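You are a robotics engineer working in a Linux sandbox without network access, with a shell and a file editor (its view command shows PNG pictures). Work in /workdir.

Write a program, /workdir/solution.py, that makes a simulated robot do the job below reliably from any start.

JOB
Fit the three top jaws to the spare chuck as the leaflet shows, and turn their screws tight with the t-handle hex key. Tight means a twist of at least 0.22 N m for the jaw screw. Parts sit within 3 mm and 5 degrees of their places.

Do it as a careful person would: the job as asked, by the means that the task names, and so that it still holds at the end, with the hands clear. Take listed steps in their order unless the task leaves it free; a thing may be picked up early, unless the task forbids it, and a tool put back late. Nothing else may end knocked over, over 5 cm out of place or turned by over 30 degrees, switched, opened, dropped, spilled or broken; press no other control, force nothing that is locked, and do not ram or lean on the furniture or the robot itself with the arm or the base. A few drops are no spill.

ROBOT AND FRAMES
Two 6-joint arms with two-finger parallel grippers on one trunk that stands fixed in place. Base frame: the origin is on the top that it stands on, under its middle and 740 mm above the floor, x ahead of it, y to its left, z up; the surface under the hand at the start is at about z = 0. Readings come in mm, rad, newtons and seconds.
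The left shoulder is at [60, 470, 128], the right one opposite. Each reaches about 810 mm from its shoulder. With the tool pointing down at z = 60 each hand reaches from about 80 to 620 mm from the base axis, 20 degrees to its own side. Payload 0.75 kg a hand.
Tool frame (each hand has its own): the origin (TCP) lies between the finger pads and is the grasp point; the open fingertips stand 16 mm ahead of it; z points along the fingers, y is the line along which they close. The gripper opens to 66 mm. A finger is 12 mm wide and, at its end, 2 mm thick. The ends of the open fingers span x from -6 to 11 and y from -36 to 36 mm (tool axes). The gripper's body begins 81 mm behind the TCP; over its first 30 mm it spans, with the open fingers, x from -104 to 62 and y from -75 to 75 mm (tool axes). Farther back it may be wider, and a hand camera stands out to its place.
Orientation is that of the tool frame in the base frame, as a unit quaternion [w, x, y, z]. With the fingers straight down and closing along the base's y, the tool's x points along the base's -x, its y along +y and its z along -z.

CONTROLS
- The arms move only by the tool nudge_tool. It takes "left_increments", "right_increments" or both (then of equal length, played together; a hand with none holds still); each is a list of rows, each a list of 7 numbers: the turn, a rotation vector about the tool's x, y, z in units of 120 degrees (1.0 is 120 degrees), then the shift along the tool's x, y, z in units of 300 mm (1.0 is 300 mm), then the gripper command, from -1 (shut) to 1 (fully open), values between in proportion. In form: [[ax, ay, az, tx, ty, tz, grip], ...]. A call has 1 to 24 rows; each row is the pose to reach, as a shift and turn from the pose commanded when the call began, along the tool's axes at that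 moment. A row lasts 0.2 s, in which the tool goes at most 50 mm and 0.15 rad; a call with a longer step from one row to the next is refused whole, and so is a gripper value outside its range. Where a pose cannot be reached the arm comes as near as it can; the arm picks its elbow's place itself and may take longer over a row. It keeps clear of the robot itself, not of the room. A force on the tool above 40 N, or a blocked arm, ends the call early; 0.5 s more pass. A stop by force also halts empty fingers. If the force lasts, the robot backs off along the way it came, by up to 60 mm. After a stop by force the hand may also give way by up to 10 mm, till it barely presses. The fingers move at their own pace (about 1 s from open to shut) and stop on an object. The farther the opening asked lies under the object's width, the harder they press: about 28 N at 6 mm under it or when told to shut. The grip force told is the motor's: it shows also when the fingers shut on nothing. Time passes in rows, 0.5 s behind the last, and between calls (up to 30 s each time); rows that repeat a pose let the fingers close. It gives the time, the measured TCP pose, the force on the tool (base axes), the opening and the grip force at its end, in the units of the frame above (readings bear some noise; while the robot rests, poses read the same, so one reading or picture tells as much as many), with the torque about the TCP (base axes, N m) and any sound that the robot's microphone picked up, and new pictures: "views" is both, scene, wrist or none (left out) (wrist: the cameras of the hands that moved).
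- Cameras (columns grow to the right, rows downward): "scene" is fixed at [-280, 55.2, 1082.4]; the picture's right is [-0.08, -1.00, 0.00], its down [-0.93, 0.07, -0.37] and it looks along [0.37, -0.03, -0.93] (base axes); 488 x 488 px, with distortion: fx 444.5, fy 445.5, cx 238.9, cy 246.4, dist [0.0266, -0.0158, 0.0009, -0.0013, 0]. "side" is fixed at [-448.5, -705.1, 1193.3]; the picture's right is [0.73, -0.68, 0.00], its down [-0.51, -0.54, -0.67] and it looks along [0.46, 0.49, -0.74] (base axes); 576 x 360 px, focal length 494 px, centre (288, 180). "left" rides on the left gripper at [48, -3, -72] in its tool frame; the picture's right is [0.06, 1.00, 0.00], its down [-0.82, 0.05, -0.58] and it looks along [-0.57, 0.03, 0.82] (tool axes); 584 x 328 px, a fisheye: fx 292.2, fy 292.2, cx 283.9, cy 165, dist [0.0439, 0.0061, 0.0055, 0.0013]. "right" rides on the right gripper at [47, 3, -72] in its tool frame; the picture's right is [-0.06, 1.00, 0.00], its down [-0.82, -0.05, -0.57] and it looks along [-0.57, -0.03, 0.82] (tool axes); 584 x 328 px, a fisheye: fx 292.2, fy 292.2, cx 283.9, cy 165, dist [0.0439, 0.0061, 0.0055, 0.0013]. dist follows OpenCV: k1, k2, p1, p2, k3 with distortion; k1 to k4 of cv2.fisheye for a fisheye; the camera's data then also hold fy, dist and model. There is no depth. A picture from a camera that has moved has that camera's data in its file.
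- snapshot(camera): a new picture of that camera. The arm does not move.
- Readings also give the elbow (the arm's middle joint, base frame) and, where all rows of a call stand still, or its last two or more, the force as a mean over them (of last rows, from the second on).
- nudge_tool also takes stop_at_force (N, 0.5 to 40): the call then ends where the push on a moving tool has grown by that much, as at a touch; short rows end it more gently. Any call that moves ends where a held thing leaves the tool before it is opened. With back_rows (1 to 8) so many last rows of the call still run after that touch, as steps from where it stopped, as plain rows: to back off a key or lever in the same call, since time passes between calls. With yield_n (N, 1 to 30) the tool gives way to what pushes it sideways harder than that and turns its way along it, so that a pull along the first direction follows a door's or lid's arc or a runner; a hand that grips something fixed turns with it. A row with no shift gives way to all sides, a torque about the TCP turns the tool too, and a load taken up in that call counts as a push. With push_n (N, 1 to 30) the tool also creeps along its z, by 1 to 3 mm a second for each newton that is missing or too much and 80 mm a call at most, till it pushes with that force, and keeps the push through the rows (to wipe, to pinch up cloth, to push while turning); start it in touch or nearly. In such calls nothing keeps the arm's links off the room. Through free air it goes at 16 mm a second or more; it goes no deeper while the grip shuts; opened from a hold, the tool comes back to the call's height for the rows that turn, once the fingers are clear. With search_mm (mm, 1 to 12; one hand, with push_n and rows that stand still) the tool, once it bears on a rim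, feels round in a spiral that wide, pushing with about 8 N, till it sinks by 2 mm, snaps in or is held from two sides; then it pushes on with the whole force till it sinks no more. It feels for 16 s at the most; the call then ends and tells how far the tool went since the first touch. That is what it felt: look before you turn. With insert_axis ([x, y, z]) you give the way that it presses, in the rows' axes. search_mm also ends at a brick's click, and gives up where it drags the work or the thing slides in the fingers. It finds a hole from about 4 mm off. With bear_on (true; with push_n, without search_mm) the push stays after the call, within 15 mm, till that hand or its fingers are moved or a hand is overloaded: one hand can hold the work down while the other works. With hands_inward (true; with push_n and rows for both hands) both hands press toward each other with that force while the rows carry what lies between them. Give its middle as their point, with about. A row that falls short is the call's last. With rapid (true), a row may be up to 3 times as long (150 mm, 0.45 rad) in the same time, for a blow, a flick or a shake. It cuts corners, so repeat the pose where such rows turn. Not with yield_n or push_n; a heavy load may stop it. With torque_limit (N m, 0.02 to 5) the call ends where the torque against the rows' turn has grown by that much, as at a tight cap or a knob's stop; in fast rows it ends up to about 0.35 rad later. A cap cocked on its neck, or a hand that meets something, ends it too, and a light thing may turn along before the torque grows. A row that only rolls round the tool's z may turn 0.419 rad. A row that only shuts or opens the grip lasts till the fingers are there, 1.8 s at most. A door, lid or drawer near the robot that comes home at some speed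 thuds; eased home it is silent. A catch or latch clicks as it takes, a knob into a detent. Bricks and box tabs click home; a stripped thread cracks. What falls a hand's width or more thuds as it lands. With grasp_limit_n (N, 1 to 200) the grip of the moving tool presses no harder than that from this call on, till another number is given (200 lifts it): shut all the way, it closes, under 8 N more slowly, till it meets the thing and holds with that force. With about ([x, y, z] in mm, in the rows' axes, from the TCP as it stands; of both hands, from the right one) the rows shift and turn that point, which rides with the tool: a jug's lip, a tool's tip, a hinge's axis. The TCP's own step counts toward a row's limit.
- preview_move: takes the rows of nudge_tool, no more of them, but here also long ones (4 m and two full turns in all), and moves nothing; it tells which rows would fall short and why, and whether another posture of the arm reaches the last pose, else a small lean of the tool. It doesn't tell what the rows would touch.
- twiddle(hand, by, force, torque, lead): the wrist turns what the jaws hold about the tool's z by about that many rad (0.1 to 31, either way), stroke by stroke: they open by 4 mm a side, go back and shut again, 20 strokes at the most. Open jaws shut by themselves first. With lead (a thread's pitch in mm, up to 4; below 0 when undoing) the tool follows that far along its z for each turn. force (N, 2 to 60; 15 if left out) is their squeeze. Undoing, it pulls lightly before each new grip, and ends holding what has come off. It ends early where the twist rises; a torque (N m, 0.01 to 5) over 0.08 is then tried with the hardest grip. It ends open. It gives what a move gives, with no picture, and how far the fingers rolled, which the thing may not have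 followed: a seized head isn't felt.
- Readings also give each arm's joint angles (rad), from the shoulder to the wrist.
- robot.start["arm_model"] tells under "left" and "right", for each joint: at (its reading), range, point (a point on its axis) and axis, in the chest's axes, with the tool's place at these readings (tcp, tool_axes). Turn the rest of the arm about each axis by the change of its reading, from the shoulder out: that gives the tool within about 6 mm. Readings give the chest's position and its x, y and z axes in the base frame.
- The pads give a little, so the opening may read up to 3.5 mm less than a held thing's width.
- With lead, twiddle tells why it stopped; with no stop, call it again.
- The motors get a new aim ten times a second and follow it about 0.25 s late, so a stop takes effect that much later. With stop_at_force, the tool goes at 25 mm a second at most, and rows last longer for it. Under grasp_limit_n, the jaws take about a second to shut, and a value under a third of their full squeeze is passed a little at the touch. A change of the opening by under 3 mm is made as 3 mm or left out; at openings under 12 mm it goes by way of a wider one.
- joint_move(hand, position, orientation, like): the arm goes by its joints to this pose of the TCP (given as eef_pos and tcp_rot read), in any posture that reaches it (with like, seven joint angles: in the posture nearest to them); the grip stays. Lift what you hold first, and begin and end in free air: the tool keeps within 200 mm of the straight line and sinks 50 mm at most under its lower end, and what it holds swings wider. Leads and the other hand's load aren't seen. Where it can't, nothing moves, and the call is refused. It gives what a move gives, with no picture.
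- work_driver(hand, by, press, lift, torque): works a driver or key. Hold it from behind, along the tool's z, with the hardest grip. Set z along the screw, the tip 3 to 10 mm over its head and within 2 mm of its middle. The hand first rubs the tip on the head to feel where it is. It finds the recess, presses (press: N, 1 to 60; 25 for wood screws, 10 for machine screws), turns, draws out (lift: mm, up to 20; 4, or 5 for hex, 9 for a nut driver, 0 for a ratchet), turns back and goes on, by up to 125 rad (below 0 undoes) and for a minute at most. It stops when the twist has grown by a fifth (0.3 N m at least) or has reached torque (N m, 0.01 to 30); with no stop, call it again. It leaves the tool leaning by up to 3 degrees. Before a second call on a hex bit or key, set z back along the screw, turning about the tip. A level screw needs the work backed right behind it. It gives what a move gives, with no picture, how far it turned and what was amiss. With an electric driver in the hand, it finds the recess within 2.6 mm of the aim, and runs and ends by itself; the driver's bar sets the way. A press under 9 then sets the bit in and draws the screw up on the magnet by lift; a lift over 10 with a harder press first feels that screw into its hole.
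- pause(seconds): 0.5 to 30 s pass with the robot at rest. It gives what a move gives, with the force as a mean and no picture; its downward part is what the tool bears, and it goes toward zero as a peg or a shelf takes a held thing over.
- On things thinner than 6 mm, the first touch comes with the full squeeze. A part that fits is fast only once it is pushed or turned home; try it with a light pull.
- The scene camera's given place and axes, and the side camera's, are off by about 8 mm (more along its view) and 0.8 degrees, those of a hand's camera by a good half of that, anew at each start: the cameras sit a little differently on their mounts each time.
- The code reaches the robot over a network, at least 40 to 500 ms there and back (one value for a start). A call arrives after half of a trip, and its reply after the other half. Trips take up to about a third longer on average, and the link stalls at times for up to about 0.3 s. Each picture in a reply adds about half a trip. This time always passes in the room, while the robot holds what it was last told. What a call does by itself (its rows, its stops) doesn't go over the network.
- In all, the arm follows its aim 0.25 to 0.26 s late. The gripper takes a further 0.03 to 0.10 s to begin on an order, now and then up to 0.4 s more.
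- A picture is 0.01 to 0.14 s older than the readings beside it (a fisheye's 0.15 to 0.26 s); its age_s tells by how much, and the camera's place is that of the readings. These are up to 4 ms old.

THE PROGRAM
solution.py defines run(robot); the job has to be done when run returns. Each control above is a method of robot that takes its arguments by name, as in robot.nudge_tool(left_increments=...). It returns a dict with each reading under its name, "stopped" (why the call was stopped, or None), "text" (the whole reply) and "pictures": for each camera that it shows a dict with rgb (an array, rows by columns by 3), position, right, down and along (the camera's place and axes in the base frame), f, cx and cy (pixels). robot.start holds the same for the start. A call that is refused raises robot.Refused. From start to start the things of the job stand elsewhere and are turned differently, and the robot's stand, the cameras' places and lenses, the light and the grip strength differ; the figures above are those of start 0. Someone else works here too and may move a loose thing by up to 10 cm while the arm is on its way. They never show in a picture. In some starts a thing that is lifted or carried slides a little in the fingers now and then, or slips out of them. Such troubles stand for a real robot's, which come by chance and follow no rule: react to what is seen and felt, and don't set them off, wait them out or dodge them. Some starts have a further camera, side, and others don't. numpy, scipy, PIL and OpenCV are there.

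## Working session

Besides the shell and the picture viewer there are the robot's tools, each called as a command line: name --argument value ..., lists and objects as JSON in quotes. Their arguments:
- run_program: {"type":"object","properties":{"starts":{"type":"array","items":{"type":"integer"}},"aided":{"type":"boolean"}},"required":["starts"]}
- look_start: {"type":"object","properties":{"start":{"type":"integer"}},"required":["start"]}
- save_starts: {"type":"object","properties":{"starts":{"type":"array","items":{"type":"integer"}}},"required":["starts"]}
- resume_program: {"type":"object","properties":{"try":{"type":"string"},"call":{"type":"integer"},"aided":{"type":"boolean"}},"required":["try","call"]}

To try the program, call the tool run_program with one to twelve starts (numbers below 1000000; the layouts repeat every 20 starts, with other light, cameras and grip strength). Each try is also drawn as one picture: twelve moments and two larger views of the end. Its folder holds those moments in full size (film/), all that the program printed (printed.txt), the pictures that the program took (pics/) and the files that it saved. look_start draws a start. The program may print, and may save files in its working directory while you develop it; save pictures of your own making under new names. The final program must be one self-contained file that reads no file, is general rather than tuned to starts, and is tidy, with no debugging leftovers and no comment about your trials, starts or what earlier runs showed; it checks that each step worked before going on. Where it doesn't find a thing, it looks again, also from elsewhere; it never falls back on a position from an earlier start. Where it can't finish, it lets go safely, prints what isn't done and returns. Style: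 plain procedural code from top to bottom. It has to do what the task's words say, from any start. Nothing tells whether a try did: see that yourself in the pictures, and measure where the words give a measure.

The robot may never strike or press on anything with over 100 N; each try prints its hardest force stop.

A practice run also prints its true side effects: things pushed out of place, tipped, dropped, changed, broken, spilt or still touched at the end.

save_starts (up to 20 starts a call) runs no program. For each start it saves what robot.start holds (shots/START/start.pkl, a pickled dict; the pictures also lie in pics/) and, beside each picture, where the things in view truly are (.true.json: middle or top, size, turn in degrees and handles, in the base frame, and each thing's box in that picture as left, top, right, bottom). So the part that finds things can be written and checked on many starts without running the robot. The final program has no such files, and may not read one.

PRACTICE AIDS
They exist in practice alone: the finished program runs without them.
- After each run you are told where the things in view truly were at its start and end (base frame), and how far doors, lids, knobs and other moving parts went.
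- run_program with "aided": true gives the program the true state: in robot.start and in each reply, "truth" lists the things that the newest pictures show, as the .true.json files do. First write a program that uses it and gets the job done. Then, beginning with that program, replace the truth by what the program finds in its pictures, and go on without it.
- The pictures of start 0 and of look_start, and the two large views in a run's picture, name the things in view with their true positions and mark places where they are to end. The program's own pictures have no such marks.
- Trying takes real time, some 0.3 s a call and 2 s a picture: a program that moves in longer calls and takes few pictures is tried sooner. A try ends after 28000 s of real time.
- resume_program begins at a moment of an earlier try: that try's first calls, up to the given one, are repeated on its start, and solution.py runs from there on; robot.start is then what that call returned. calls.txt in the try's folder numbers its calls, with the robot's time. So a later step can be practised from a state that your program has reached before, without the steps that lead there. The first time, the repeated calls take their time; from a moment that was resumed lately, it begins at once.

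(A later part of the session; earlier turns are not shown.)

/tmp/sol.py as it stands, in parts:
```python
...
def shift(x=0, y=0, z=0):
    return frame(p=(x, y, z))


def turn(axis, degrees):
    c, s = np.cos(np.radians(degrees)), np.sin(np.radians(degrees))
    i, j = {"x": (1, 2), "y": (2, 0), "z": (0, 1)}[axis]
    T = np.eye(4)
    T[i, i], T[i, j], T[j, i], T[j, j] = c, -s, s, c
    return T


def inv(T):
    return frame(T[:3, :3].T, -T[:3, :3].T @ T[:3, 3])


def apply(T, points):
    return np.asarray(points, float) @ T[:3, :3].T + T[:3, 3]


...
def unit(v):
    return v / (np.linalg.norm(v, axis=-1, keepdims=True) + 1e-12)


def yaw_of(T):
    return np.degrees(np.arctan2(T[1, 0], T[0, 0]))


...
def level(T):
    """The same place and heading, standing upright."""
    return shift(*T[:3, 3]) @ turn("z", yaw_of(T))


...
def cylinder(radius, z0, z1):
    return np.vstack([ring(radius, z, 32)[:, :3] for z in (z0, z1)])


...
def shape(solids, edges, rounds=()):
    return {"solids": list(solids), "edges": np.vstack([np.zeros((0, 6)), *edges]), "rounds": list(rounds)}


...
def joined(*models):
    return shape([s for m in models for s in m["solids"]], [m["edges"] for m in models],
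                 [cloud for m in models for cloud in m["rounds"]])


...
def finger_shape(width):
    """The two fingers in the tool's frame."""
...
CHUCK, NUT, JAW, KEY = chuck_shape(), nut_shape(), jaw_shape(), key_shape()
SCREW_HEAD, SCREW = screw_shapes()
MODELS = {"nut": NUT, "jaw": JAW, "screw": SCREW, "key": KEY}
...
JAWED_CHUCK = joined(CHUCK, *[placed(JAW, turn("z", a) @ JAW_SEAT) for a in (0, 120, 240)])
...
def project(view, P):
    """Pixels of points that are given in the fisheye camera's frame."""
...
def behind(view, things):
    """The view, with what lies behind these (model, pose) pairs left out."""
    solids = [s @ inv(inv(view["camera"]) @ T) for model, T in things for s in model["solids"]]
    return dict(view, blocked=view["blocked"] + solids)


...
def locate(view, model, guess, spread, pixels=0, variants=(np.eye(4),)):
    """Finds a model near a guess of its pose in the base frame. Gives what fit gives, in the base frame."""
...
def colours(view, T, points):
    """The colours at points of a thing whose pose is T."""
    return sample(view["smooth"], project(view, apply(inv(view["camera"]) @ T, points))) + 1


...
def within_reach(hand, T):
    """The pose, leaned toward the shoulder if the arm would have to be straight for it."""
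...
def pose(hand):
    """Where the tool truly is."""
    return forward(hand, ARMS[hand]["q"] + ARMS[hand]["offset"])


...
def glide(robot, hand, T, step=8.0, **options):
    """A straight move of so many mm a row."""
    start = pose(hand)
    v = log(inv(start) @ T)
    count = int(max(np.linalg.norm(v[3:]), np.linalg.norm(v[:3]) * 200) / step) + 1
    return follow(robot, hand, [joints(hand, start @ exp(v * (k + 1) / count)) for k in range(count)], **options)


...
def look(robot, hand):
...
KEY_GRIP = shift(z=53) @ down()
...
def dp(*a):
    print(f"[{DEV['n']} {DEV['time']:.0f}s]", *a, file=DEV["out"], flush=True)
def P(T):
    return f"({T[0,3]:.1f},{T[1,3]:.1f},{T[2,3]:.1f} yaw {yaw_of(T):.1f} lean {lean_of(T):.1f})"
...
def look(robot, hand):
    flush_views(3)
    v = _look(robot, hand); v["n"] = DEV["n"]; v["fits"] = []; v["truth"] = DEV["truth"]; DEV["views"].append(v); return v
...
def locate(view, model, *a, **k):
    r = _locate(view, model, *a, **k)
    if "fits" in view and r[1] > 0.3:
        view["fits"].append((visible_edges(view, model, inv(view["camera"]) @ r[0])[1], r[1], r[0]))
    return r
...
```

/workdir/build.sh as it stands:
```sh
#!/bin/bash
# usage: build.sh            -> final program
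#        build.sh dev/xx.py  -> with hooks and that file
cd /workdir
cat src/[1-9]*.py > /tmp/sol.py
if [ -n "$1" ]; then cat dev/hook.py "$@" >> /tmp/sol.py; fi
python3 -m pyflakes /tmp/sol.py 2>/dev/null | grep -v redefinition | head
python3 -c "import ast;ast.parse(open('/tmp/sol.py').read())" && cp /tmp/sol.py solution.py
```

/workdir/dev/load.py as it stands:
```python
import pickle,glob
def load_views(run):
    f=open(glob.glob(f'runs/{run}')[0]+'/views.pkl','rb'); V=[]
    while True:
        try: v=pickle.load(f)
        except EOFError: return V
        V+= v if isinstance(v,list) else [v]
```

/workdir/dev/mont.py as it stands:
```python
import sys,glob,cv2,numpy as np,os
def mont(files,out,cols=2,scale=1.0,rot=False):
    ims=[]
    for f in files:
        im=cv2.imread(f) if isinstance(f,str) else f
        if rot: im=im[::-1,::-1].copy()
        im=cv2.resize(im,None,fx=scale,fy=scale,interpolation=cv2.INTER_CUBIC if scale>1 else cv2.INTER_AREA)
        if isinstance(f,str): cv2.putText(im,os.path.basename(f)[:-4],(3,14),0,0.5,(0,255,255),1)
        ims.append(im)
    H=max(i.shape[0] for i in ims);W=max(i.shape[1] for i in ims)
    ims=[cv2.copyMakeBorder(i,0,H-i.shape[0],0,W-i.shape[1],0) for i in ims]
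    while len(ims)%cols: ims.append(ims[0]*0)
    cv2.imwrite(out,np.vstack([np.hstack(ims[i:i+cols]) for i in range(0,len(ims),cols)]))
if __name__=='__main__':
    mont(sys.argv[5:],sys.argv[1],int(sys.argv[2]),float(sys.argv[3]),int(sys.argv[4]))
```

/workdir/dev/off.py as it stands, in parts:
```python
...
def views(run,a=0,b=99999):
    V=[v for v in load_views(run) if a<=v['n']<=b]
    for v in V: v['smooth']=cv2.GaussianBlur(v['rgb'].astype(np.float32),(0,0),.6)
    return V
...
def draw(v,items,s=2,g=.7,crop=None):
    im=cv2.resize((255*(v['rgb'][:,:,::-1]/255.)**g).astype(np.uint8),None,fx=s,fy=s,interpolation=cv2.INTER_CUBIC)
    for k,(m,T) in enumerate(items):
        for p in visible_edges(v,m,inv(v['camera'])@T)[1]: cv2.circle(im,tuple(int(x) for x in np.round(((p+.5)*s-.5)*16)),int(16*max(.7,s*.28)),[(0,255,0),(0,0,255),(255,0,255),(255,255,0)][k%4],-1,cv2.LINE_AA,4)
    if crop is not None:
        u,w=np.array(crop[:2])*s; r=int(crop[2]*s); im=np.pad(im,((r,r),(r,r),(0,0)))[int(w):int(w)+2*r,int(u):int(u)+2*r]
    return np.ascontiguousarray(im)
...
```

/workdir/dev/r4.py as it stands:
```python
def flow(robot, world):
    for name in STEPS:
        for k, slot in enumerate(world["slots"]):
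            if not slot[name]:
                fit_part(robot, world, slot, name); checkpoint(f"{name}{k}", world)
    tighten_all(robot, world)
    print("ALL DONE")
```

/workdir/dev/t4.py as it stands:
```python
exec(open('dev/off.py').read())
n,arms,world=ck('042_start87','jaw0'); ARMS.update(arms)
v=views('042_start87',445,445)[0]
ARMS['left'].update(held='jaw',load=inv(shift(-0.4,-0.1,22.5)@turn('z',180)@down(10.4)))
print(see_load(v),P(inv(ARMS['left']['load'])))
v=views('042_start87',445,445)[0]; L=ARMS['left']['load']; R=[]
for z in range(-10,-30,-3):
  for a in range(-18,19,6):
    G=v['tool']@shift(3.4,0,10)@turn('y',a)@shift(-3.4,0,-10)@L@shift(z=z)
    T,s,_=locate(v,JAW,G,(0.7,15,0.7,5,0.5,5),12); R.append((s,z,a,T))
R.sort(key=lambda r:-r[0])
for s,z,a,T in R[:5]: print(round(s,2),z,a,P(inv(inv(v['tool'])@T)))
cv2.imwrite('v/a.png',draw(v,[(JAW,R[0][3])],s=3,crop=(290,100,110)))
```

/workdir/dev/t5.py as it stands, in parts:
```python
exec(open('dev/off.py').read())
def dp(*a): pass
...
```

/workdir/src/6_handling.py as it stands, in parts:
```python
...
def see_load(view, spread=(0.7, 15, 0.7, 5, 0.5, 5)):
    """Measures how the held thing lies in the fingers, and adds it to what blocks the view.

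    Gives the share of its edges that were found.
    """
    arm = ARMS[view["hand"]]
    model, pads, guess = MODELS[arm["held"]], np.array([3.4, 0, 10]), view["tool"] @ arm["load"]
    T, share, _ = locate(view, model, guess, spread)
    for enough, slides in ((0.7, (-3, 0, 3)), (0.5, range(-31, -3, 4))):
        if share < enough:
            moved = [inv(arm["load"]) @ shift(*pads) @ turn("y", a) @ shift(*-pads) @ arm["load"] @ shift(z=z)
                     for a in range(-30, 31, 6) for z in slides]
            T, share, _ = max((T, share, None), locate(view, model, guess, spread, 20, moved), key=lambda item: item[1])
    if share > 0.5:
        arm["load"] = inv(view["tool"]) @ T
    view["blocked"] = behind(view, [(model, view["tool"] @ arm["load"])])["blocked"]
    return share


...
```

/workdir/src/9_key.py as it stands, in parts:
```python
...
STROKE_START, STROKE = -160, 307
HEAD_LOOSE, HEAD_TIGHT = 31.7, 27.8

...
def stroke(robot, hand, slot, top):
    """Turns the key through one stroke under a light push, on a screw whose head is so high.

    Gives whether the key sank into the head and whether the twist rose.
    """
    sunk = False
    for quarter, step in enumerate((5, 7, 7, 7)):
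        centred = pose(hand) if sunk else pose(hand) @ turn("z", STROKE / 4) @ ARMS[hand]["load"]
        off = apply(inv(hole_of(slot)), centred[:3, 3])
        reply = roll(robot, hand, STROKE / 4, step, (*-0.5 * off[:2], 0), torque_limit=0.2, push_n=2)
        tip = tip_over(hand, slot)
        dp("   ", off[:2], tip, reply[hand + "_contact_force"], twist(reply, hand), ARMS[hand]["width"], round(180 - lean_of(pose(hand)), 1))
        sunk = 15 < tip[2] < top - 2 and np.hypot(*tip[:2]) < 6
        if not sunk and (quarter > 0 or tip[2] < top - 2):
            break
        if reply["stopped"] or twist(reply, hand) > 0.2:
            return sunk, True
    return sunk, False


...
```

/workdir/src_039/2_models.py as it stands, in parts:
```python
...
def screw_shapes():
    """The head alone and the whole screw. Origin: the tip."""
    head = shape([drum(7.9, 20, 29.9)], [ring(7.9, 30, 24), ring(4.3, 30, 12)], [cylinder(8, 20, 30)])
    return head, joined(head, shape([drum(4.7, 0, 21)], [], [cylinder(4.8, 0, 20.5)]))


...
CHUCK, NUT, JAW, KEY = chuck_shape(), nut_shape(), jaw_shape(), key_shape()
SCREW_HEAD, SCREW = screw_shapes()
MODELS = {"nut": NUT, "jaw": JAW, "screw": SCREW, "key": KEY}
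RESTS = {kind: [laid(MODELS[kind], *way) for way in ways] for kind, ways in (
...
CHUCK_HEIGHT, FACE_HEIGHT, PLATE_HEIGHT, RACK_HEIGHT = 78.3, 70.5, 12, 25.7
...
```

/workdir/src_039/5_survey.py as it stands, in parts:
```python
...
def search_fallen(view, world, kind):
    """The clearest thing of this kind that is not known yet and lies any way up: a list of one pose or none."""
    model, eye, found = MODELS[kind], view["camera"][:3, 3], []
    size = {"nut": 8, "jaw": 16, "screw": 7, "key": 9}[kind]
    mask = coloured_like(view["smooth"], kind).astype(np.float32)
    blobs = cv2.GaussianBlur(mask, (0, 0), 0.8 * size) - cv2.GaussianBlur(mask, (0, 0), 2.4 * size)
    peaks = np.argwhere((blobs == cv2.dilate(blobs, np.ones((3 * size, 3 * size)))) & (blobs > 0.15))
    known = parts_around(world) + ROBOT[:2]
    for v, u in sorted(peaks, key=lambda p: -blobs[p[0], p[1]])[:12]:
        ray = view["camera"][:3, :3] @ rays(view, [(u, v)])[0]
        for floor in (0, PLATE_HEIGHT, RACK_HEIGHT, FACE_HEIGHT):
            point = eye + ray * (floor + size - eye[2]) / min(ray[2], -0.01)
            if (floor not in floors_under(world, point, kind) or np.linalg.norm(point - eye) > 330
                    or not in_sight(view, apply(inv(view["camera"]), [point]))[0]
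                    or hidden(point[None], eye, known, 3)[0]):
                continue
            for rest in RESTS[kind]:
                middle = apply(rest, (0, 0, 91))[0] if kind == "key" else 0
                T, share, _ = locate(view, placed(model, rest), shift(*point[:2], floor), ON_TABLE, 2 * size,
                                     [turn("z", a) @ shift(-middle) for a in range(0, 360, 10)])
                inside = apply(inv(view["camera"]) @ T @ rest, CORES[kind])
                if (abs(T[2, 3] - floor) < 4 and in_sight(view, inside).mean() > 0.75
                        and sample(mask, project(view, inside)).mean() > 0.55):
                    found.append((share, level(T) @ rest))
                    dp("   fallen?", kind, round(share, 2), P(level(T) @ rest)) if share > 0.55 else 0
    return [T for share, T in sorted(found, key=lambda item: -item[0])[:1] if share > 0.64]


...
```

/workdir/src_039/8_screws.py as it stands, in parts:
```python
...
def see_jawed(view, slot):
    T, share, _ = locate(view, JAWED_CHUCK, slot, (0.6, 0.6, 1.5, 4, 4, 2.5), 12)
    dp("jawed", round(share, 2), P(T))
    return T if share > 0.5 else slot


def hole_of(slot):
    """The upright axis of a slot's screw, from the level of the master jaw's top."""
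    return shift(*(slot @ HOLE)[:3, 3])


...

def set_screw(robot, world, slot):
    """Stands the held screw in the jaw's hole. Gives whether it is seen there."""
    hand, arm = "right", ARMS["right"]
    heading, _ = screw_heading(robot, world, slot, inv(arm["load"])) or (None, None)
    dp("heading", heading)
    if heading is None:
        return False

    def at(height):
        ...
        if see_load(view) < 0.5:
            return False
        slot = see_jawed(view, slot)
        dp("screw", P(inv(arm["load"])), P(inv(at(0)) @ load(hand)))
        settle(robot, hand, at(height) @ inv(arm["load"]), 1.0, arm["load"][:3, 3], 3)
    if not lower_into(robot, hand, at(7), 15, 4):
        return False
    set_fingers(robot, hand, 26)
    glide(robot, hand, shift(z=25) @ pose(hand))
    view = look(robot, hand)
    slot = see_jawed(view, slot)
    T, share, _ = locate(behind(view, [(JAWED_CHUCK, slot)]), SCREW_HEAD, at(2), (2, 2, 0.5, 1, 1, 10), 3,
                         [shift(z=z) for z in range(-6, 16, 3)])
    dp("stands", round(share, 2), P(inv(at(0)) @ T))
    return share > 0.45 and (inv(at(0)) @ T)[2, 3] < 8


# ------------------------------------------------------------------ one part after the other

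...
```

```bash
cd /workdir && python3 - <<'E'
import re
p='src/6_handling.py'; s=open(p).read()
a=s.index('    model, pads, guess = MODELS[arm["held"]]'); b=s.index('    if share > 0.5:\n        arm["load"] = inv(view["tool"]) @ T')
s=s[:a]+'''    model, guess, pads = MODELS[arm["held"]], view["tool"] @ arm["load"], inv(arm["load"]) @ shift(3.4, 0, 10)
    swung = [pads @ turn("y", a) @ inv(pads) @ shift(z=z) for a in range(-30, 31, 6) for z in (-3, 0, 3)]
    fits = [locate(view, model, guess, spread)]
    for enough, slides in ((0.7, [0]), (0.5, [8, 16, 24, 32])):
        if max(share for _, share, _ in fits) < enough:
            fits += [locate(view, model, shift(z=-mm) @ guess, spread, 20, swung) for mm in slides]
    T, share, _ = max(fits, key=lambda item: item[1])
'''+s[b:]
open(p,'w').write(s)
p='src/8_screws.py'; s=open(p).read()
a=s.index('    glide(robot, hand, shift(z=25) @ pose(hand))\n    view = look'); b=s.index('# ------------------------------------------------------------------ one part after')
s=s[:a]+'''    inward = -slot[:3, 0]
    for step in ((0, 0, 25), (0, 0, 20), 25 * inward):
        glide(robot, hand, within_reach(hand, shift(*step) @ pose(hand)))
        if screw_stands(look(robot, hand), slot):
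            return True
    return False


'''+s[b:]
s=s.replace('''def set_screw(robot''','''def screw_stands(view, slot):
    """Whether a screw shows in the slot's hole, standing on the mouth of the nut's thread."""
    slot = see_jawed(view, slot)
    T, share, _ = locate(behind(view, [(JAWED_CHUCK, slot)]), SCREW_HEAD, hole_of(slot) @ shift(z=2),
                         (2, 2, 0.5, 1, 1, 4), 3, [shift(z=z) for z in (-3, 0, 3)])
    dp("stands", round(share, 2), P(inv(hole_of(slot)) @ T))
    return share > 0.55 and 0.6 < (inv(hole_of(slot)) @ T)[2, 3] < 8


def set_screw(robot''')
open(p,'w').write(s)
E
python3 dev/t4.py | head -3; python3 dev/keystat.py runs/043_*;  python3 dev/keystat.py runs/039_*
```

```text
0.8404770493507385 (1.0,-0.1,52.6 yaw 180.0 lean 169.6)
0.86 -13 0 (0.6,-0.2,53.7 yaw 179.9 lean 169.3)
0.85 -10 0 (0.7,-0.2,53.2 yaw 179.9 lean 169.4)
043_start102 [10, 7, 4, 2]  x -1.7..3.6 z 51.2..57.8
043_start86 [5, 5, 6, 1]  x -1.9..0.8 z 52.5..60.1
043_start90 [7, 8, 6, 1]  x -3.8..1.3 z 42.4..55.4
043_start92 [6, 4, 6, 4]  x -1.5..0.6 z 51.9..55.6
043_start93 [10, 6, 6, 1]  x -2.3..1.9 z 50.8..56.1
043_start94 [4, 5, 4, 1]  x -0.6..0.8 z 52.2..55.7
043_start95 [6, 4, 7, 2]  x -1.8..0.4 z 51.4..56.0
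043_start96 [6, 7, 6, 1]  x -1.5..0.7 z 51.9..57.7
043_start97 [5, 5, 4, 1]  x -1.1..1.3 z 43.7..54.7
043_start98 [4, 4, 4, 1]  x -2.6..0.4 z 51.7..55.9
043_start99 [8, 4, 5, 3]  x -8.1..1.3 z 52.7..57.6
0 0.7 84 0.86
0.7 1.2 80 0.75
1.2 1.7 27 0.56
1.7 2.2 6 0.17
2.2 2.8 4 0.25
2.8 3.5 1 0.0
3.5 9 0 
drift mean [ 0.04  0.11 -3.42] sd [0.74 0.96 1.18]
quarter of drop Counter({0: 96, 9: 57, 1: 30, 2: 14, 3: 5})
039_start53 [4, 5, 7, 1]  x -1.3..1.8 z 45.9..54.0
039_start55 [4, 5, 4, 1]  x -1.2..0.5 z 50.3..53.8
039_start80 [6, 4, 6, 3]  x -2.2..-0.1 z 52.1..53.7
039_start81 [4, 4, 5, 1]  x -1.5..1.0 z 47.3..54.4
039_start82 [8, 5, 4, 1]  x -0.7..1.7 z 52.5..54.3
039_start83 [7, 4, 4, 1]  x -2.2..0.6 z 51.3..53.9
039_start84 [5, 4, 4, 1]  x -1.7..1.0 z 52.0..53.6
039_start85 [5, 4, 5, 1]  x -2.5..1.9 z 45.8..53.9
039_start86 [] 4 x -2.1..-0.0 z 51.3..54.0
039_start87 [9] 6 x -12.1..-1.5 z 41.8..53.7
039_start88 [4, 4, 4, 2]  x -1.8..1.6 z 46.0..54.2
039_start89 [4, 4, 4, 1]  x -1.1..0.3 z 46.8..54.4
0 0.7 71 0.89
0.7 1.2 44 0.84
1.2 1.7 21 0.76
1.7 2.2 9 0.78
2.2 2.8 10 0.7
2.8 3.5 4 0.25
3.5 9 2 0.0
drift mean [ 0.13  0.11 -4.72] sd [0.71 1.11 1.76]
quarter of drop Counter({0: 93, 9: 31, 1: 18, 2: 12, 3: 7})
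```

```bash
cd /workdir && sed -n '/checkpoint screw2/,/checkpoint tight/p' runs/043_start102/dev.txt | grep -v "  tip " | cut -c1-170 | head -120; diff <(sed -n '/^def sight_key/,/^def leave_key/p' src_039/9_key.py) <(sed -n '/^def sight_key/,/^def leave_key/p' src/9_key.py) | grep '^<'
```

```text
[606 760s] checkpoint screw2
[612 768s] key 0.92 (178.9,-148.4,8.9 yaw 89.2 lean 0.8)
[615 770s] key 0.92 (179.0,-148.6,8.8 yaw 89.1 lean 0.8)
[620 779s] key held 9.2 (0.2,-0.1,52.7 yaw -180.0 lean 179.9)
[629 796s] arc 60 120
[632 798s]       miss [ 3.2  3.  -6.6]
[635 802s]       miss [-0.2  0.4 -0.5]
[638 807s]       miss [ 1.2  3.  -5.2]
[641 812s]       miss [-2.5 -0.7 -1.1]
[641 812s] sighted [-1.3 -0.6  4.7  0.2  1.5  0.5] rest [-0.   1.2  0.3 -1.2 -0.3  1.1 -0.2 -0.9] load [-1.1 -0.4 57.4]
[645 816s] over (0.4,-1.4,33.0 yaw -125.1 lean 1.1)
[646 818s] down (1.0,-1.1,29.6 yaw -124.9 lean 1.0) 31.7
[647 821s]     [1.2 0.3] [ 0.8  1.8 28.3] [2.7, 7.7, 8.0] -0.01 9.2 1.2
[648 824s]     [ 1.1 -0. ] [ 2.2  1.6 28.3] [-0.3, -0.4, 1.3] 0.0 9.2 1.6
[649 827s]     [ 0.9 -0.8] [ 2.9  2.5 28.3] [0.7, 0.7, 3.3] -0.01 9.2 2.2
[650 830s]     [1.1 0.7] [ 0.1  0.9 28.1] [0.6, 2.9, 8.6] -0.01 9.2 2.2
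[655 837s]       miss [ 0.3 -1.3  2.1]
[658 841s]       miss [ 0.6 -0.7  1.4]
[661 846s]       miss [ 0.4 -0.8  1.4]
[664 850s]       miss [ 0.5  0.8 -1.5]
[664 850s] sighted [ 0.5 -0.4 -0.8 -0.1  0.6 -0.1] rest [ 0.1 -0.4 -0.2 -0.2 -0.  -0.3 -0.1  0.9] load [-0.6 -0.8 56.6]
[667 854s] over (0.0,0.2,33.6 yaw -125.1 lean 0.3)
[668 856s] down (-0.5,-0.3,31.3 yaw -124.9 lean 0.5) 30.5
[669 859s]     [0.2 0.7] [ 0.7  0.1 27.7] [0.3, 0.9, -1.7] 0.04 9.2 0.3
[670 862s]     [ 0.9 -1.1] [ 1.6 -0.6 27.6] [1.1, 2.1, 2.4] 0.01 9.2 0.4
[671 865s]     [ 0.6 -1.4] [ 1.7  0.7 28.4] [0.9, 1.9, 4.5] -0.01 9.2 1.2
[672 868s]     [0.7 0.3] [-0.1  1.2 28.5] [0.4, 1.3, 4.2] 0.01 9.2 1.5
[677 875s]       miss [-0.5  0.7 -0.5]
[680 880s]       miss [ 0.  -1.8  2.5]
[683 884s]       miss [ 0.7  0.6 -1.4]
[686 889s]       miss [1.6 0.  1.2]
[686 889s] sighted [ 1.1  0.6 -0.6  0.  -0.4 -0.1] rest [ 0.   0.6  0.1 -0.8 -0.1  0.5 -0.  -0.3] load [ 0.5 -0.2 55.9]
[688 891s] over (-0.1,-0.1,32.4 yaw -124.7 lean 0.3)
[689 893s] down (0.5,0.7,30.9 yaw -125.1 lean 0.4) 30.121078545405187
[690 896s]     [0.9 0.2] [ 0.5  0.9 29.1] [0.2, 6.4, 2.9] -0.01 9.2 0.8
[691 899s]     [0.  0.3] [ 0.3 -0.5 27.8] [0.3, -0.6, -0.6] 0.01 9.2 0.8
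[692 902s]     [-0.1 -0.8] [ 0.5 -0.1 27.8] [0.9, 1.9, 4.6] -0.01 9.2 1.2
[693 905s]     [ 0.6 -0.9] [ 0.8 -0.2 28. ] [-1.3, -4.8, 1.0] -0.03 9.2 1.1
[698 912s]       miss [-0.4 -0.9  0.9]
[701 916s]       miss [ 1.5 -1.   2.6]
[704 921s]       miss [ 0.2 -0.6  1. ]
[707 925s]       miss [ 0.5  1.5 -2.3]
[707 925s] sighted [ 0.9 -1.  -0.2 -0.1  1.1 -0. ] rest [ 0.1  0.1 -0.1 -0.7 -0.2 -0.4 -0.1  1. ] load [ 1.5 -1.2 55.7]
[708 927s] over (-0.2,-0.1,33.1 yaw -124.8 lean 0.8)
[709 928s] down (-0.1,0.4,28.9 yaw -125.0 lean 0.9) 29.702446261703262
[710 932s]     [ 1.8 -0.9] [ 2.2  0.8 29. ] [0.4, 0.8, 0.0] 0.04 9.2 1.4
[711 935s]     [ 1.4 -1.4] [ 1.3 -1.3 28.9] [0.1, -3.9, -2.2] 0.03 9.2 1.8
[716 940s]       miss [-1.3  1.4 -0.8]
[719 945s]       miss [-1.5 -0.3  1.6]
[722 949s]       miss [ 0.3 -0.3  0.2]
[725 954s]       miss [ 0.2 -0.1  0.3]
[725 954s] sighted [-0.4  1.2 -0.3  0.4 -0.7 -0. ] rest [ 0.   0.3  0.  -0.4 -0.   0.   0.   0.1] load [ 1.1  0.  55.4]
[727 956s] over (-0.2,-0.1,32.5 yaw -124.7 lean 0.8)
[728 958s] down (-0.5,0.1,29.3 yaw -125.0 lean 0.7) 29.702446261703262
[729 961s]     [-0.1 -1.2] [-0.7 -0.2 29.3] [-0.4, 0.9, 3.5] 0.01 9.2 0.2
[730 964s]     [-1.9 -0.9] [-0.9 -2.1 29. ] [-1.7, -7.7, -2.6] 0.04 9.2 0.2
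[735 969s]       miss [ 0.2 -0.7  1.1]
[738 974s]       miss [1.2 0.1 0.8]
[741 978s]       miss [0.8 0.3 0.2]
[744 982s]       miss [ 1.   1.5 -2.9]
[744 982s] sighted [ 0.9 -0.6  0.5 -0.6  0.4  0. ] rest [ 0.1 -0.3 -0.1 -0.3 -0.1 -0.3 -0.1  0.9] load [ 2.  -0.6 55.9]
[748 987s] over (0.4,0.9,33.2 yaw -124.9 lean 1.5)
[749 989s] down (-0.0,-0.7,27.2 yaw -124.7 lean 1.1) 29.702446261703262
[750 992s]     [ 1.4 -2.9] [ 1.  -1.6 27.4] [-1.0, -4.2, -2.1] -0.02 9.2 0.9
[751 995s]     [-1.2 -2.3] [ 0.9 -2.  22.4] [-0.1, -3.8, 0.4] 0.05 9.2 1.5
[752 998s]     [ 0.3 -1.4] [ 0.3 -1.6 22.2] [0.1, -5.4, 3.2] 0.04 9.2 1.3
[753 1001s]     [ 1.8 -2. ] [-0.2 -0.  21.5] [-2.3, -14.3, -4.7] 0.03 9.0 0.8
[758 1008s]       miss [ 0.1  1.9 -2.7]
[761 1013s]       miss [-2.6  0.   2.1]
[764 1018s]       miss [-0.3  0.2 -0. ]
[767 1022s]       miss [-0.  -1.4  2. ]
[767 1022s] sighted [-1.9  0.5 -0.8 -0.2 -1.3 -0.1] rest [ 0.   0.8  0.1 -0.7 -0.2  0.4 -0.  -0.5] load [ 0.1 -0.1 55.1]
[769 1024s] over (-0.2,0.1,31.1 yaw -125.0 lean 0.2)
[770 1026s] down (-0.8,0.4,28.0 yaw -125.0 lean 0.2) 28.502446261703263
[771 1030s]     [-0.6  0.2] [ 0.9 -0.2 27.5] [0.9, 6.4, 4.2] 0.01 9.0 1.0
[772 1033s]     [ 0.8 -0.3] [ 0.6 -0.  26.1] [-0.6, -1.2, -1.1] 0.03 9.0 1.1
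[773 1035s]     [ 0.4 -0.9] [ 1.2  0.2 21.5] [-0.3, -0.3, 3.2] 0.03 9.0 1.1
[774 1038s]     [ 1.1 -0.8] [ 1.2 -0.8 21.6] [-0.8, -6.4, -3.6] 0.01 9.0 1.0
[779 1046s]       miss [-0.  -0.4  0.6]
[782 1050s]       miss [0.7 0.1 0.5]
[785 1055s]       miss [ 0.3 -1.1  1.7]
[788 1059s]       miss [-0.3  0.6 -0.6]
[788 1059s] sighted [ 0.3 -0.7 -0.5  0.   0.4 -0.1] rest [-0.   0.1  0.1  0.  -0.1 -0.6 -0.   0.4] load [ 0.4 -0.7 54.5]
[791 1063s] over (-0.3,-0.5,30.4 yaw -125.0 lean 0.2)
[792 1064s] down (0.8,0.8,29.2 yaw -125.2 lean 0.5) 27.8
[793 1068s]     [1.8 0.5] [ 3.   0.8 27.5] [0.9, 6.3, 8.6] 0.01 8.8 0.7
[794 1071s]     [ 3.  -0.2] [ 1.6 -0.8 27.7] [-0.2, 0.5, 0.5] 0.02 8.8 0.7
[799 1076s]       miss [-0.7  1.5 -1.5]
[802 1080s]       miss [-0.7 -0.5  1.3]
[805 1085s]       miss [ 0.5  1.2 -1.9]
[808 1090s]       miss [ 0.5 -0.3  0.8]
[808 1090s] sighted [ 0.3  0.6  0.4  0.5 -0.5  0. ] rest [-0.   0.5  0.1 -0.6 -0.1  0.6 -0.1 -0.5] load [ 0.7 -0.1 54.9]
[812 1094s] over (-0.0,-0.0,32.3 yaw -125.1 lean 0.5)
[813 1096s] down (-0.4,-1.0,28.4 yaw -125.0 lean 0.2) 29.165980454611798
[814 1099s]     [-0.  -1.8] [ 0.1 -0.5 22.6] [-1.1, -1.1, -3.6] 0.03 8.8 0.4
[815 1102s]     [-0.7 -0.7] [-0.4 -1.  22.1] [0.1, 0.4, -3.1] 0.05 8.8 0.5
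[816 1105s]     [-0.5 -0.8] [ 0.1  0.2 20.6] [-0.9, -7.1, -3.0] 0.04 8.8 1.0
[817 1108s]     [ 0.5 -0.6] [ 0.3  1.3 19.9] [0.2, 2.1, 10.7] 0.0 8.8 1.2
[822 1116s]       miss [1.5 0.6 0.4]
[825 1120s]       miss [-0.1 -0.4  0.5]
[828 1124s]       miss [-0.5 -2.2  2.6]
[831 1129s]       miss [ 0.5  0.5 -1.1]
[831 1129s] sighted [-1.5 -0.3 -0.4 -0.4  0.6 -0. ] rest [ 0.   0.1 -0.  -0.2 -0.1 -0.8 -0.1  0.9] load [-0.8 -0.4 54.5]
[832 1130s] over (0.4,-0.2,31.1 yaw -125.1 lean 0.5)
[833 1132s] down (-0.0,-0.4,26.7 yaw -125.1 lean 0.7) 27.9659804546118
[834 1136s]     [0.2 0.6] [ 0.8 -0.4 23.2] [-0.5, -1.2, -2.4] 0.04 8.8 0.4
[835 1138s]     [ 1.3 -1.4] [ 1.1  0.4 20.7] [-0.5, 0.5, -0.2] 0.01 8.8 0.7
[836 1141s]     [ 0.4 -1. ] [ 1.7 -1.2 19.7] [-1.8, -7.8, -10.4] 0.18 8.8 0.7
[837 1143s]   STOP nudge_tool stopped in row 4 (right hand): the torque grew by the amount asked; the commanded pose is now the measured one
[837 1143s]     [ 0.7 -1.5] [ 1.7 -1.5 19.5] [0.3, -2.0, 0.5] 0.02 8.8 0.9
[844 1148s] twists [0.02, 0.36, 0.43, 0.43, 0.46, 0.51, 0.51] 8.8
[849 1152s]       miss [-2.3  0.3  1.3]
[852 1157s]       miss [ 0.4 -0.2  0.5]
[852 1157s] socket [-0.1  0.1 22.3] [-1.2  2.4  2.8]
[852 1157s] checkpoint tight852
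<     Corrects its place in the hand. Gives the slot's pose as it counts for that hand, or None.
<     arm, watcher = ARMS[hand], OTHER[hand]
<     terms, misses, trust = [0.15 * np.eye(6)], [np.zeros(6)], np.diag([1, 0.35])
<             follow(robot, watcher, [joints(watcher, T) for T in arc])
<             arc.reverse()
<     arm["load"] = shift(*x[:3]) @ arm["load"]
< def stroke(robot, hand, slot):
<     """Turns the key through one stroke under a light push, over the screw's axis. Gives whether the twist rose."""
<     for step in (5, 7, 7, 7):
<         off = apply(inv(hole_of(slot)), pose(hand)[:3, 3])
<         if tip[2] < 15 or np.hypot(*tip[:2]) > 6:
<             return False
<             return True
<     return False
< def in_socket(robot, hand, slot):
<     found = see_tip(robot, hand, slot)
<     if found is None:
<         return False
<     tip = tip_over(hand, slot) + found[0].T @ found[1]
<     dp("socket", tip)
<     return np.hypot(*tip[:2]) < 4.5 and 18 < tip[2] < 27.5
<     for count in range(14):
<         seen = found
<         top = 28 if slot["tight"] else max(28, 31.7 - count)
<         settle(robot, hand, key_at(hand, seen, top + 3, STROKE_START), 0.8, arm["load"][:3, 3], 4)
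<         glide(robot, hand, key_at(hand, seen, top - 4, STROKE_START), step=2, free=False)
<         dp("down", P(inv(hole_of(seen)) @ load(hand)))
<         if stroke(robot, hand, seen) and pull_tight(robot, hand) > 0.33 and in_socket(robot, hand, seen):
<             slot["tight"] = True
```

```bash
cd /workdir && diff <(sed -n '/^def see_tip/,/^def change_view/p' src_039/9_key.py | head -22) <(sed -n '/^def see_tip/,/^def change_view/p' src/9_key.py); cat > dev/t6.py <<'E'
exec(open('dev/off.py').read())
V=views(sys.argv[1],int(sys.argv[2]),int(sys.argv[3])); ims=[]
for v in V:
    f=v['fits'][-1]; T=f[2]
    c=project(v,apply(inv(v['camera'])@T,[(0,0,45)]))[0]
    im=draw(v,[(KEY,T)],s=3,crop=(c[0],c[1],95),g=.55); cv2.putText(im,f"{v['n']} {f[1]:.2f}",(5,20),0,.6,(0,255,255),2); ims.append(im)
cv2.imwrite('v/a.png',np.vstack([np.hstack(ims[:2]),np.hstack(ims[2:4])]))
E
python3 dev/t6.py 043_start102 630 641
```

```text
8c8,9
<         T, share, _ = locate(behind(view, [(JAWED_CHUCK, seen)]), KEY, guess, (2, 2, 2, 5, 5, 5), 20)
---
>         T, share, _ = locate(behind(view, [(JAWED_CHUCK, seen)]), KEY, guess, (2, 8, 2, 10, 5, 5), 20,
>                              [shift(z=91) @ turn("y", a) @ shift(z=-91) for a in range(-12, 13, 2)])
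19,22c20
< def sight_key(robot, hand, slot, arc):
<     """Turns the key back to the start of a stroke, and sees it on the way from both ends of the arc.
< 
<     Corrects its place in the hand. Gives the slot's pose as it counts for that hand, or None.
---
> def change_view(robot, watcher, arc):
```

View /workdir/v/a.png

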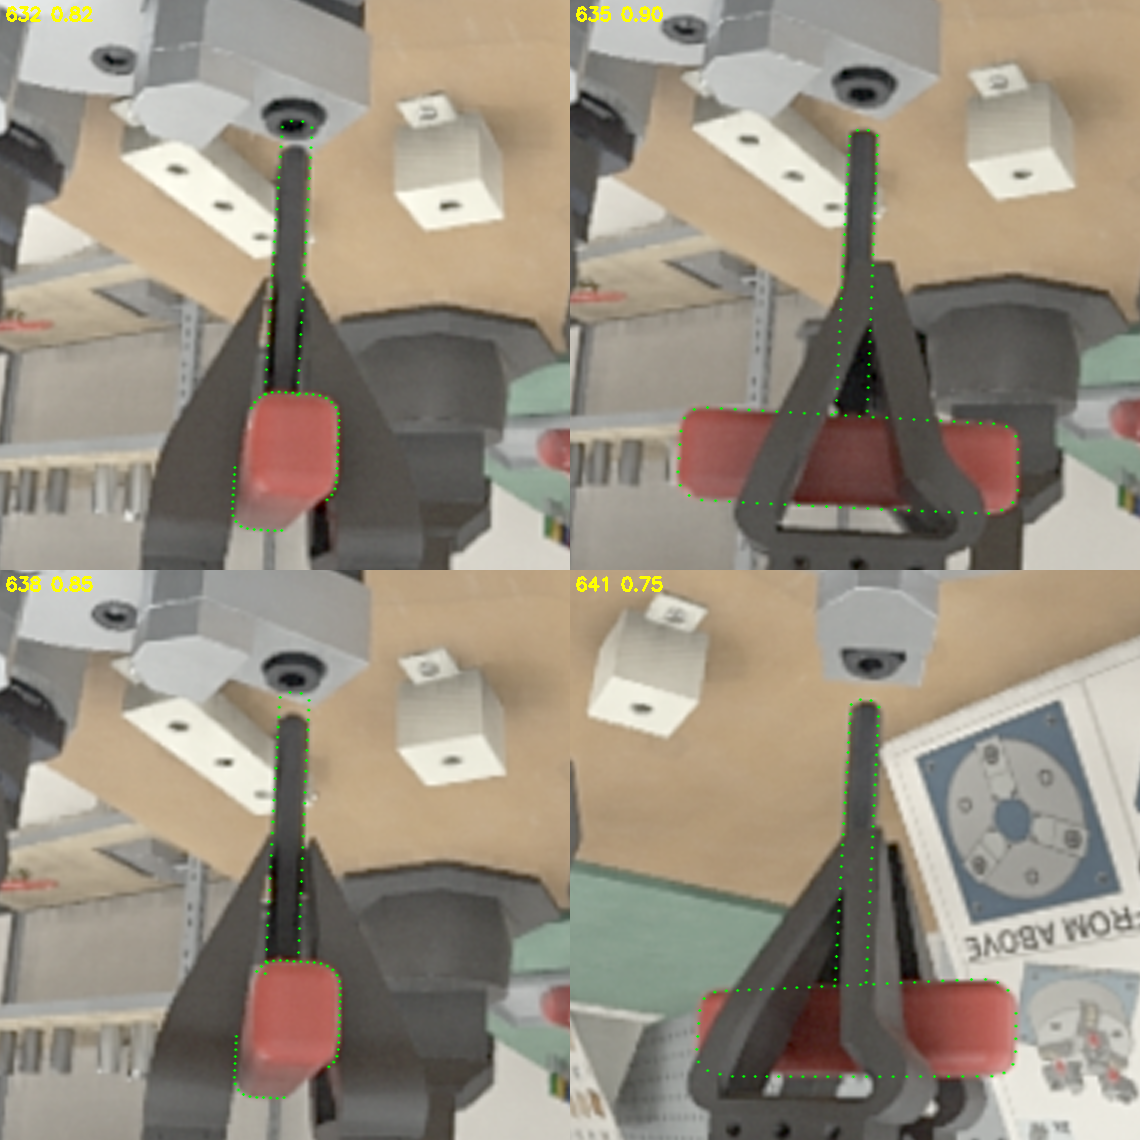

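```bash
cd /workdir && cat > dev/t7.py <<'E'
exec(open('dev/off.py').read())
import re
def tipz(v,T):
    z=np.arange(-12,12.1,.25); pts=np.array([[(x,y,zz) for zz in z] for x,y in ((0,0),(1,0),(-1,0),(0,1),(0,-1))],float)
    c=np.stack([colours(v,T,p) for p in pts]).mean(0); d=np.linalg.norm(c-np.median(c[-16:],0),axis=1)
    k=np.flatnonzero(d>30); return z[k[-1]] if len(k) else np.nan
R=[]
for run in sys.argv[1:]:
    L=open(f'runs/{run}/dev.txt').read()
    ns=set(int(m) for m in re.findall(r'\[(\d+) \d+s\]       miss',L))
    so=[int(m) for m in re.findall(r'\[(\d+) \d+s\] socket',L)]
    ns={n for n in ns if not any(0<=s-n<=3 for s in so)}
    for v in views(run,min(ns),max(ns))[:48]:
        if v['n'] not in ns or len(v['fits'])<2: continue
        seen=v['fits'][-2][2]; T0=v['fits'][-1][2]
        R.append((run,v['n'],v['fits'][-1][1],tipz(v,T0),abs(unit(T0[:3,3]-v['camera'][:3,3])@T0[:3,0])))
A=np.array([r[2:] for r in R])
for a,b in ((0,.3),(.3,.6),(.6,1)):
    k=(A[:,2]>=a)&(A[:,2]<b); print(a,b,k.sum(),np.nanpercentile(A[k,1],[2,10,25,50,75,90,98]))
E
python3 dev/t7.py 043_start{102,86,90,92,93,94,95,96,97,98,99}; python3 dev/t7.py 039_start{53,55,80,81,82,83,84,85,88,89}
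```

```text
0 0.3 108 [-9.72 -2.07 -1.5  -1.25 -1.   -0.5  -0.25]
0.3 0.6 118 [-6.41 -1.75 -1.5  -1.25 -0.75  0.25  0.91]
0.6 1 247 [-3.83 -1.75 -1.5   0.    1.75  3.    4.04]
0 0.3 64 [-5.6  -2.42 -1.5  -1.38 -1.   -0.75 -0.31]
0.3 0.6 138 [-5.22 -1.75 -1.44 -1.   -0.25  0.25  0.75]
0.6 1 239 [-4.25 -1.75 -1.5  -0.25  0.5   1.    2.5 ]
```

```bash
cd /workdir && cat > dev/t8.py <<'E'
exec(open('dev/t7.py').read().split('R=[]')[0])
KT=joined(KEY,shape([],[],[cylinder(3.9,0,5)]))
R=[]
for run in sys.argv[1:]:
    L=open(f'runs/{run}/dev.txt').read()
    M={int(n):np.array([float(x) for x in m.split()]) for n,m in re.findall(r'\[(\d+) \d+s\]       miss \[(.*?)\]',L)}
    so=[int(m) for m in re.findall(r'\[(\d+) \d+s\] socket',L)]
    ns={n for n in M if not any(0<=s-n<=3 for s in so)}
    for v in views(run,min(ns),max(ns))[:24]:
        if v['n'] not in ns or len(v['fits'])<2: continue
        seen=v['fits'][-2][2]; T0=v['fits'][-1][2]
        G=shift(*T0[:3,3]-M[v['n']])@turn('z',yaw_of(T0))
        w=behind(v,[(finger_shape(9),G@KEY_GRIP),(JAWED_CHUCK,seen)])
        row=[abs(unit(T0[:3,3]-v['camera'][:3,3])@T0[:3,0])]
        for model,sp,va in ((KEY,(2,8,2,10,5,5),range(-12,13,2)),(KT,(2,8,2,10,5,5),range(-12,13,2)),(KT,(2,4,2,7,5,5),range(-12,13,2))):
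            T,s,_=locate(w,model,G,sp,20,[shift(z=91)@turn('y',a)@shift(z=-91) for a in va])
            row+=[s,tipz(v,T)]
        R.append(row)
A=np.array(R)
for j in range(3):
  for a,b in ((0,.3),(.3,.6),(.6,1)):
    k=(A[:,0]>=a)&(A[:,0]<b); print(j,a,b,k.sum(),np.nanpercentile(A[k,2+2*j],[2,10,25,50,75,90,98]),np.percentile(A[k,1+2*j],[0,10,50]))
E
time python3 dev/t8.py 043_start{102,86,90,92,93,94,95,96,97,98,99}
```

```text
0 0 0.3 75 [-8.64 -2.67 -1.75 -1.25 -1.   -0.75 -0.37] [0.76 0.8  0.87]
0 0.3 0.6 51 [-7.   -2.5  -1.75 -1.25 -0.5   0.25  0.75] [0.6  0.68 0.79]
0 0.6 1 127 [-4.36 -2.   -1.75 -1.    1.    2.6   5.74] [0.72 0.77 0.84]
1 0 0.3 75 [-6.78 -2.75 -2.   -1.75 -1.5  -1.3  -1.11] [0.82 0.88 0.93]
1 0.3 0.6 51 [-8.25 -3.25 -2.25 -2.   -1.75 -1.5  -1.5 ] [0.72 0.75 0.88]
1 0.6 1 127 [-7.37 -2.5  -2.25 -2.   -1.75 -1.75 -0.42] [0.78 0.86 0.89]
2 0 0.3 75 [-6.78 -2.75 -2.   -1.75 -1.5  -1.25 -1.11] [0.81 0.88 0.93]
2 0.3 0.6 51 [-8.   -3.25 -2.25 -2.   -1.75 -1.5  -1.5 ] [0.73 0.77 0.89]
2 0.6 1 127 [-7.37 -2.5  -2.25 -2.   -1.75 -1.75 -0.42] [0.78 0.86 0.89]
real	1m17.981s
user	1m16.257s
sys	0m1.640s
```

```bash
cd /workdir && python3 - <<'E'
def sub(p,a,b):
    s=open(p).read(); assert s.count(a)==1,(p,a,s.count(a)); open(p,'w').write(s.replace(a,b))
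sub('src/2_models.py','''SCREW_HEAD, SCREW = screw_shapes()
''','''KEY_AND_TIP = joined(KEY, shape([], [], [cylinder(3.9, 0, 5)]))
SCREW_HEAD, SCREW = screw_shapes()
''')
sub('src/9_key.py','''[(JAWED_CHUCK, seen)]), KEY, guess, (2, 8, 2, 10, 5, 5), 20,''','''[(JAWED_CHUCK, seen)]), KEY_AND_TIP, guess, (2, 6, 2, 9, 5, 5), 20,''')
sub('src/9_key.py','HEAD_LOOSE, HEAD_TIGHT = 31.7, 27.8','HEAD_LOOSE, HEAD_TIGHT = 32.0, 28.0')
sub('src/9_key.py','''        sunk = 15 < tip[2] < top - 2 and np.hypot(*tip[:2]) < 6
        if not sunk and (quarter > 0 or tip[2] < top - 2):''','''        sunk = 15 < tip[2] < top - 2.5 and np.hypot(*tip[:2]) < 6
        if not sunk and (quarter > 1 or tip[2] < top - 2.5):''')
sub('src/9_key.py','np.diag([1, 0.35])','np.diag([1, 0.5])')
sub('src/5_survey.py','''found.append((share, level(T) @ rest))''','''found.append((share - 0.06 * (floor == FACE_HEIGHT), level(T) @ rest))''')
E
cat dev/r8.py; grep checkpoint runs/043_start94/dev.txt; head -5 runs/043_start94/calls.txt; wc -l runs/043_start94/calls.txt
```

```text
def spill(robot, world, hand, kind, width, tilt, x, y, drop):
    """dev only: lay a part over"""
    opts = []
    for T in world[kind]:
        if lean_of(T) < 5:
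            gs = [g for g in moving_grips(kind, T) if g[3] == width and abs(180 - lean_of(T @ g[2]) - tilt) < 2]
            opts += grip_options(world, hand, T, gs)
    choice = choose_grip(robot, world, hand, opts)
    if not choice or not pick(robot, world, hand, kind, choice):
        dp("spill failed", kind); return
    arm = ARMS[hand]
    best = max((36, -36), key=lambda t: lean_of(down(t) @ arm["load"]))
    pts = apply(down(best) @ arm["load"], points_of(MODELS[kind]))
    for h in (20, 200, 110, 290, 65, 245):
        G = shift(x, y) @ turn("z", h) @ shift(*-pts.mean(0)[:2], drop - pts[:, 2].min()) @ down(best)
        if room([G], 50, furniture(world) + parts_around(world)) > 0 and travel(robot, world, hand, shift(z=10) @ G):
            glide(robot, hand, G, step=3); dp("spill", kind, P(load(hand)))
            set_fingers(robot, hand, min(66, width + 20)); glide(robot, hand, G @ shift(z=-55))
            world["lost"].append(np.array([x, y])); world["stands"].append(drum(25, 0, 30) @ shift(-x, -y)); return
    dp("spill no place")
def main(robot):
    world = restore(robot, "/workdir/runs/031_start40/ck_cal.pkl")
    survey(robot, world, "right", {"screw": 3, "key": 1}); n = len(world["stands"])
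    spill(robot, world, "right", "screw", 15.6, 12, 270, -190, 30)
    rest(robot, world, "right")
    survey(robot, world, "left", {"nut": 3, "jaw": 3})
    spill(robot, world, "left", "nut", 30, 32, 260, 400, 2)
    spill(robot, world, "left", "nut", 11.5, 32, 290, 320, 2)
    spill(robot, world, "left", "jaw", 29.8, 32, 200, 300, 2)
    del world["stands"][n:]
    checkpoint("spilt", world)
[53 100s] checkpoint cal
[142 225s] checkpoint nut0
[202 309s] checkpoint nut1
[304 473s] checkpoint nut2
[354 530s] checkpoint jaw0
[402 582s] checkpoint jaw1
[532 733s] checkpoint jaw2
[595 799s] checkpoint screw0
[640 848s] checkpoint screw1
[685 899s] checkpoint screw2
[805 1101s] checkpoint tight805
[958 1350s] checkpoint tight958
[1073 1542s] checkpoint tight1073
[1116 1600s] checkpoint tight1116
1 2.7 s nudge_tool
2 4.8 s nudge_tool
3 9.4 s nudge_tool
4 10.3 s joint_move
5 11.6 s nudge_tool
1197 runs/043_start94/calls.txt
```

```bash
cd /workdir && ./build.sh dev/r4.py
```

```text
(no output)
```

run_program --starts '[91,102]'

```text
start 91: the program ran to its end; ended at 1317 s after 996 calls; force stops 0; side effects: none; picture: runs/044_start91/film.png
truly, at the start (base frame, mm): t-nut middle [32.0, 86.0, 9.0], turned 23.0 degrees; top jaw middle [239.0, 88.0, 20.0], turned 7.0 degrees; t-nut middle [135.0, 244.0, 9.0], turned -15.0 degrees; top jaw middle [176.0, 154.0, 20.0], turned 26.0 degrees; t-nut middle [-5.0, 285.0, 9.0], turned -33.0 degrees; top jaw middle [139.0, 325.0, 20.0], turned -29.0 degrees; jaw screw middle [50.0, -245.0, 21.0], turned -90.0 degrees; jaw screw middle [50.0, -290.0, 21.0], turned -90.0 degrees; jaw screw middle [50.0, -335.0, 21.0], turned -90.0 degrees; leaflet middle [451.0, 41.0, 133.0], turned -102.0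 degrees; t-handle hex key middle [180.0, -300.0, 57.0], turned -90.0 degrees
truly, at the end (base frame, mm): t-nut middle [195.0, 10.0, 72.0], turned -121.0 degrees; top jaw middle [187.0, -96.0, 98.0], turned -60.0 degrees; t-nut middle [195.0, -110.0, 72.0], turned -62.0 degrees; top jaw middle [107.0, -50.0, 98.0], turned 180.0 degrees; t-nut middle [90.0, -50.0, 72.0], turned -2.0 degrees; top jaw middle [187.0, -3.0, 98.0], turned 60.0 degrees; jaw screw middle [195.0, -110.0, 91.0], turned 3.0 degrees; jaw screw middle [90.0, -50.0, 91.0], turned 15.0 degrees; jaw screw middle [195.0, 10.0, 91.0], turned 77.0 degrees; t-handle hex key middle [180.0, -300.0, 57.0], turned -90.0 degrees; leaflet middle [451.0, 41.0, 133.0], turned -102.0 degrees
All three jaws are fitted and tight, and the key is back in its holder.
calls 996 time 1317 cpu 50

start 102: the program ran to its end; ended at 1731 s after 1265 calls; force stops 0; side effects: none; picture: runs/044_start102/film.png
truly, at the start (base frame, mm): t-nut middle [-1.0, 161.0, 9.0], turned -19.0 degrees; top jaw middle [284.0, 209.0, 20.0], turned 35.0 degrees; t-nut middle [60.0, 316.0, 9.0], turned 5.0 degrees; top jaw middle [217.0, 333.0, 20.0], turned 31.0 degrees; t-nut middle [56.0, 275.0, 9.0], turned 28.0 degrees; top jaw middle [207.0, 467.0, 20.0], turned 1.0 degrees; jaw screw middle [50.0, -95.0, 21.0], turned -90.0 degrees; jaw screw middle [50.0, -140.0, 21.0], turned -90.0 degrees; jaw screw middle [50.0, -185.0, 21.0], turned -90.0 degrees; t-handle hex key middle [180.0, -150.0, 57.0], turned -90.0 degrees
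truly, at the end (base frame, mm): t-nut middle [91.0, 100.0, 72.0], turned 179.0 degrees; top jaw middle [187.0, 54.0, 98.0], turned -60.0 degrees; t-nut middle [195.0, 160.0, 72.0], turned 59.0 degrees; top jaw middle [107.0, 100.0, 98.0], turned 180.0 degrees; t-nut middle [195.0, 40.0, 73.0], turned -62.0 degrees; top jaw middle [187.0, 147.0, 98.0], turned 60.0 degrees; jaw screw middle [195.0, 160.0, 91.0], turned 6.0 degrees; jaw screw middle [195.0, 40.0, 91.0], turned -118.0 degrees; jaw screw middle [91.0, 100.0, 91.0], turned -10.0 degrees; t-handle hex key middle [180.0, -151.0, 57.0], turned -91.0 degrees; leaflet middle [465.0, 13.0, 133.0], turned -100.0 degrees
All three jaws are fitted and tight, and the key is back in its holder.
calls 1265 time 1731 cpu 54
```

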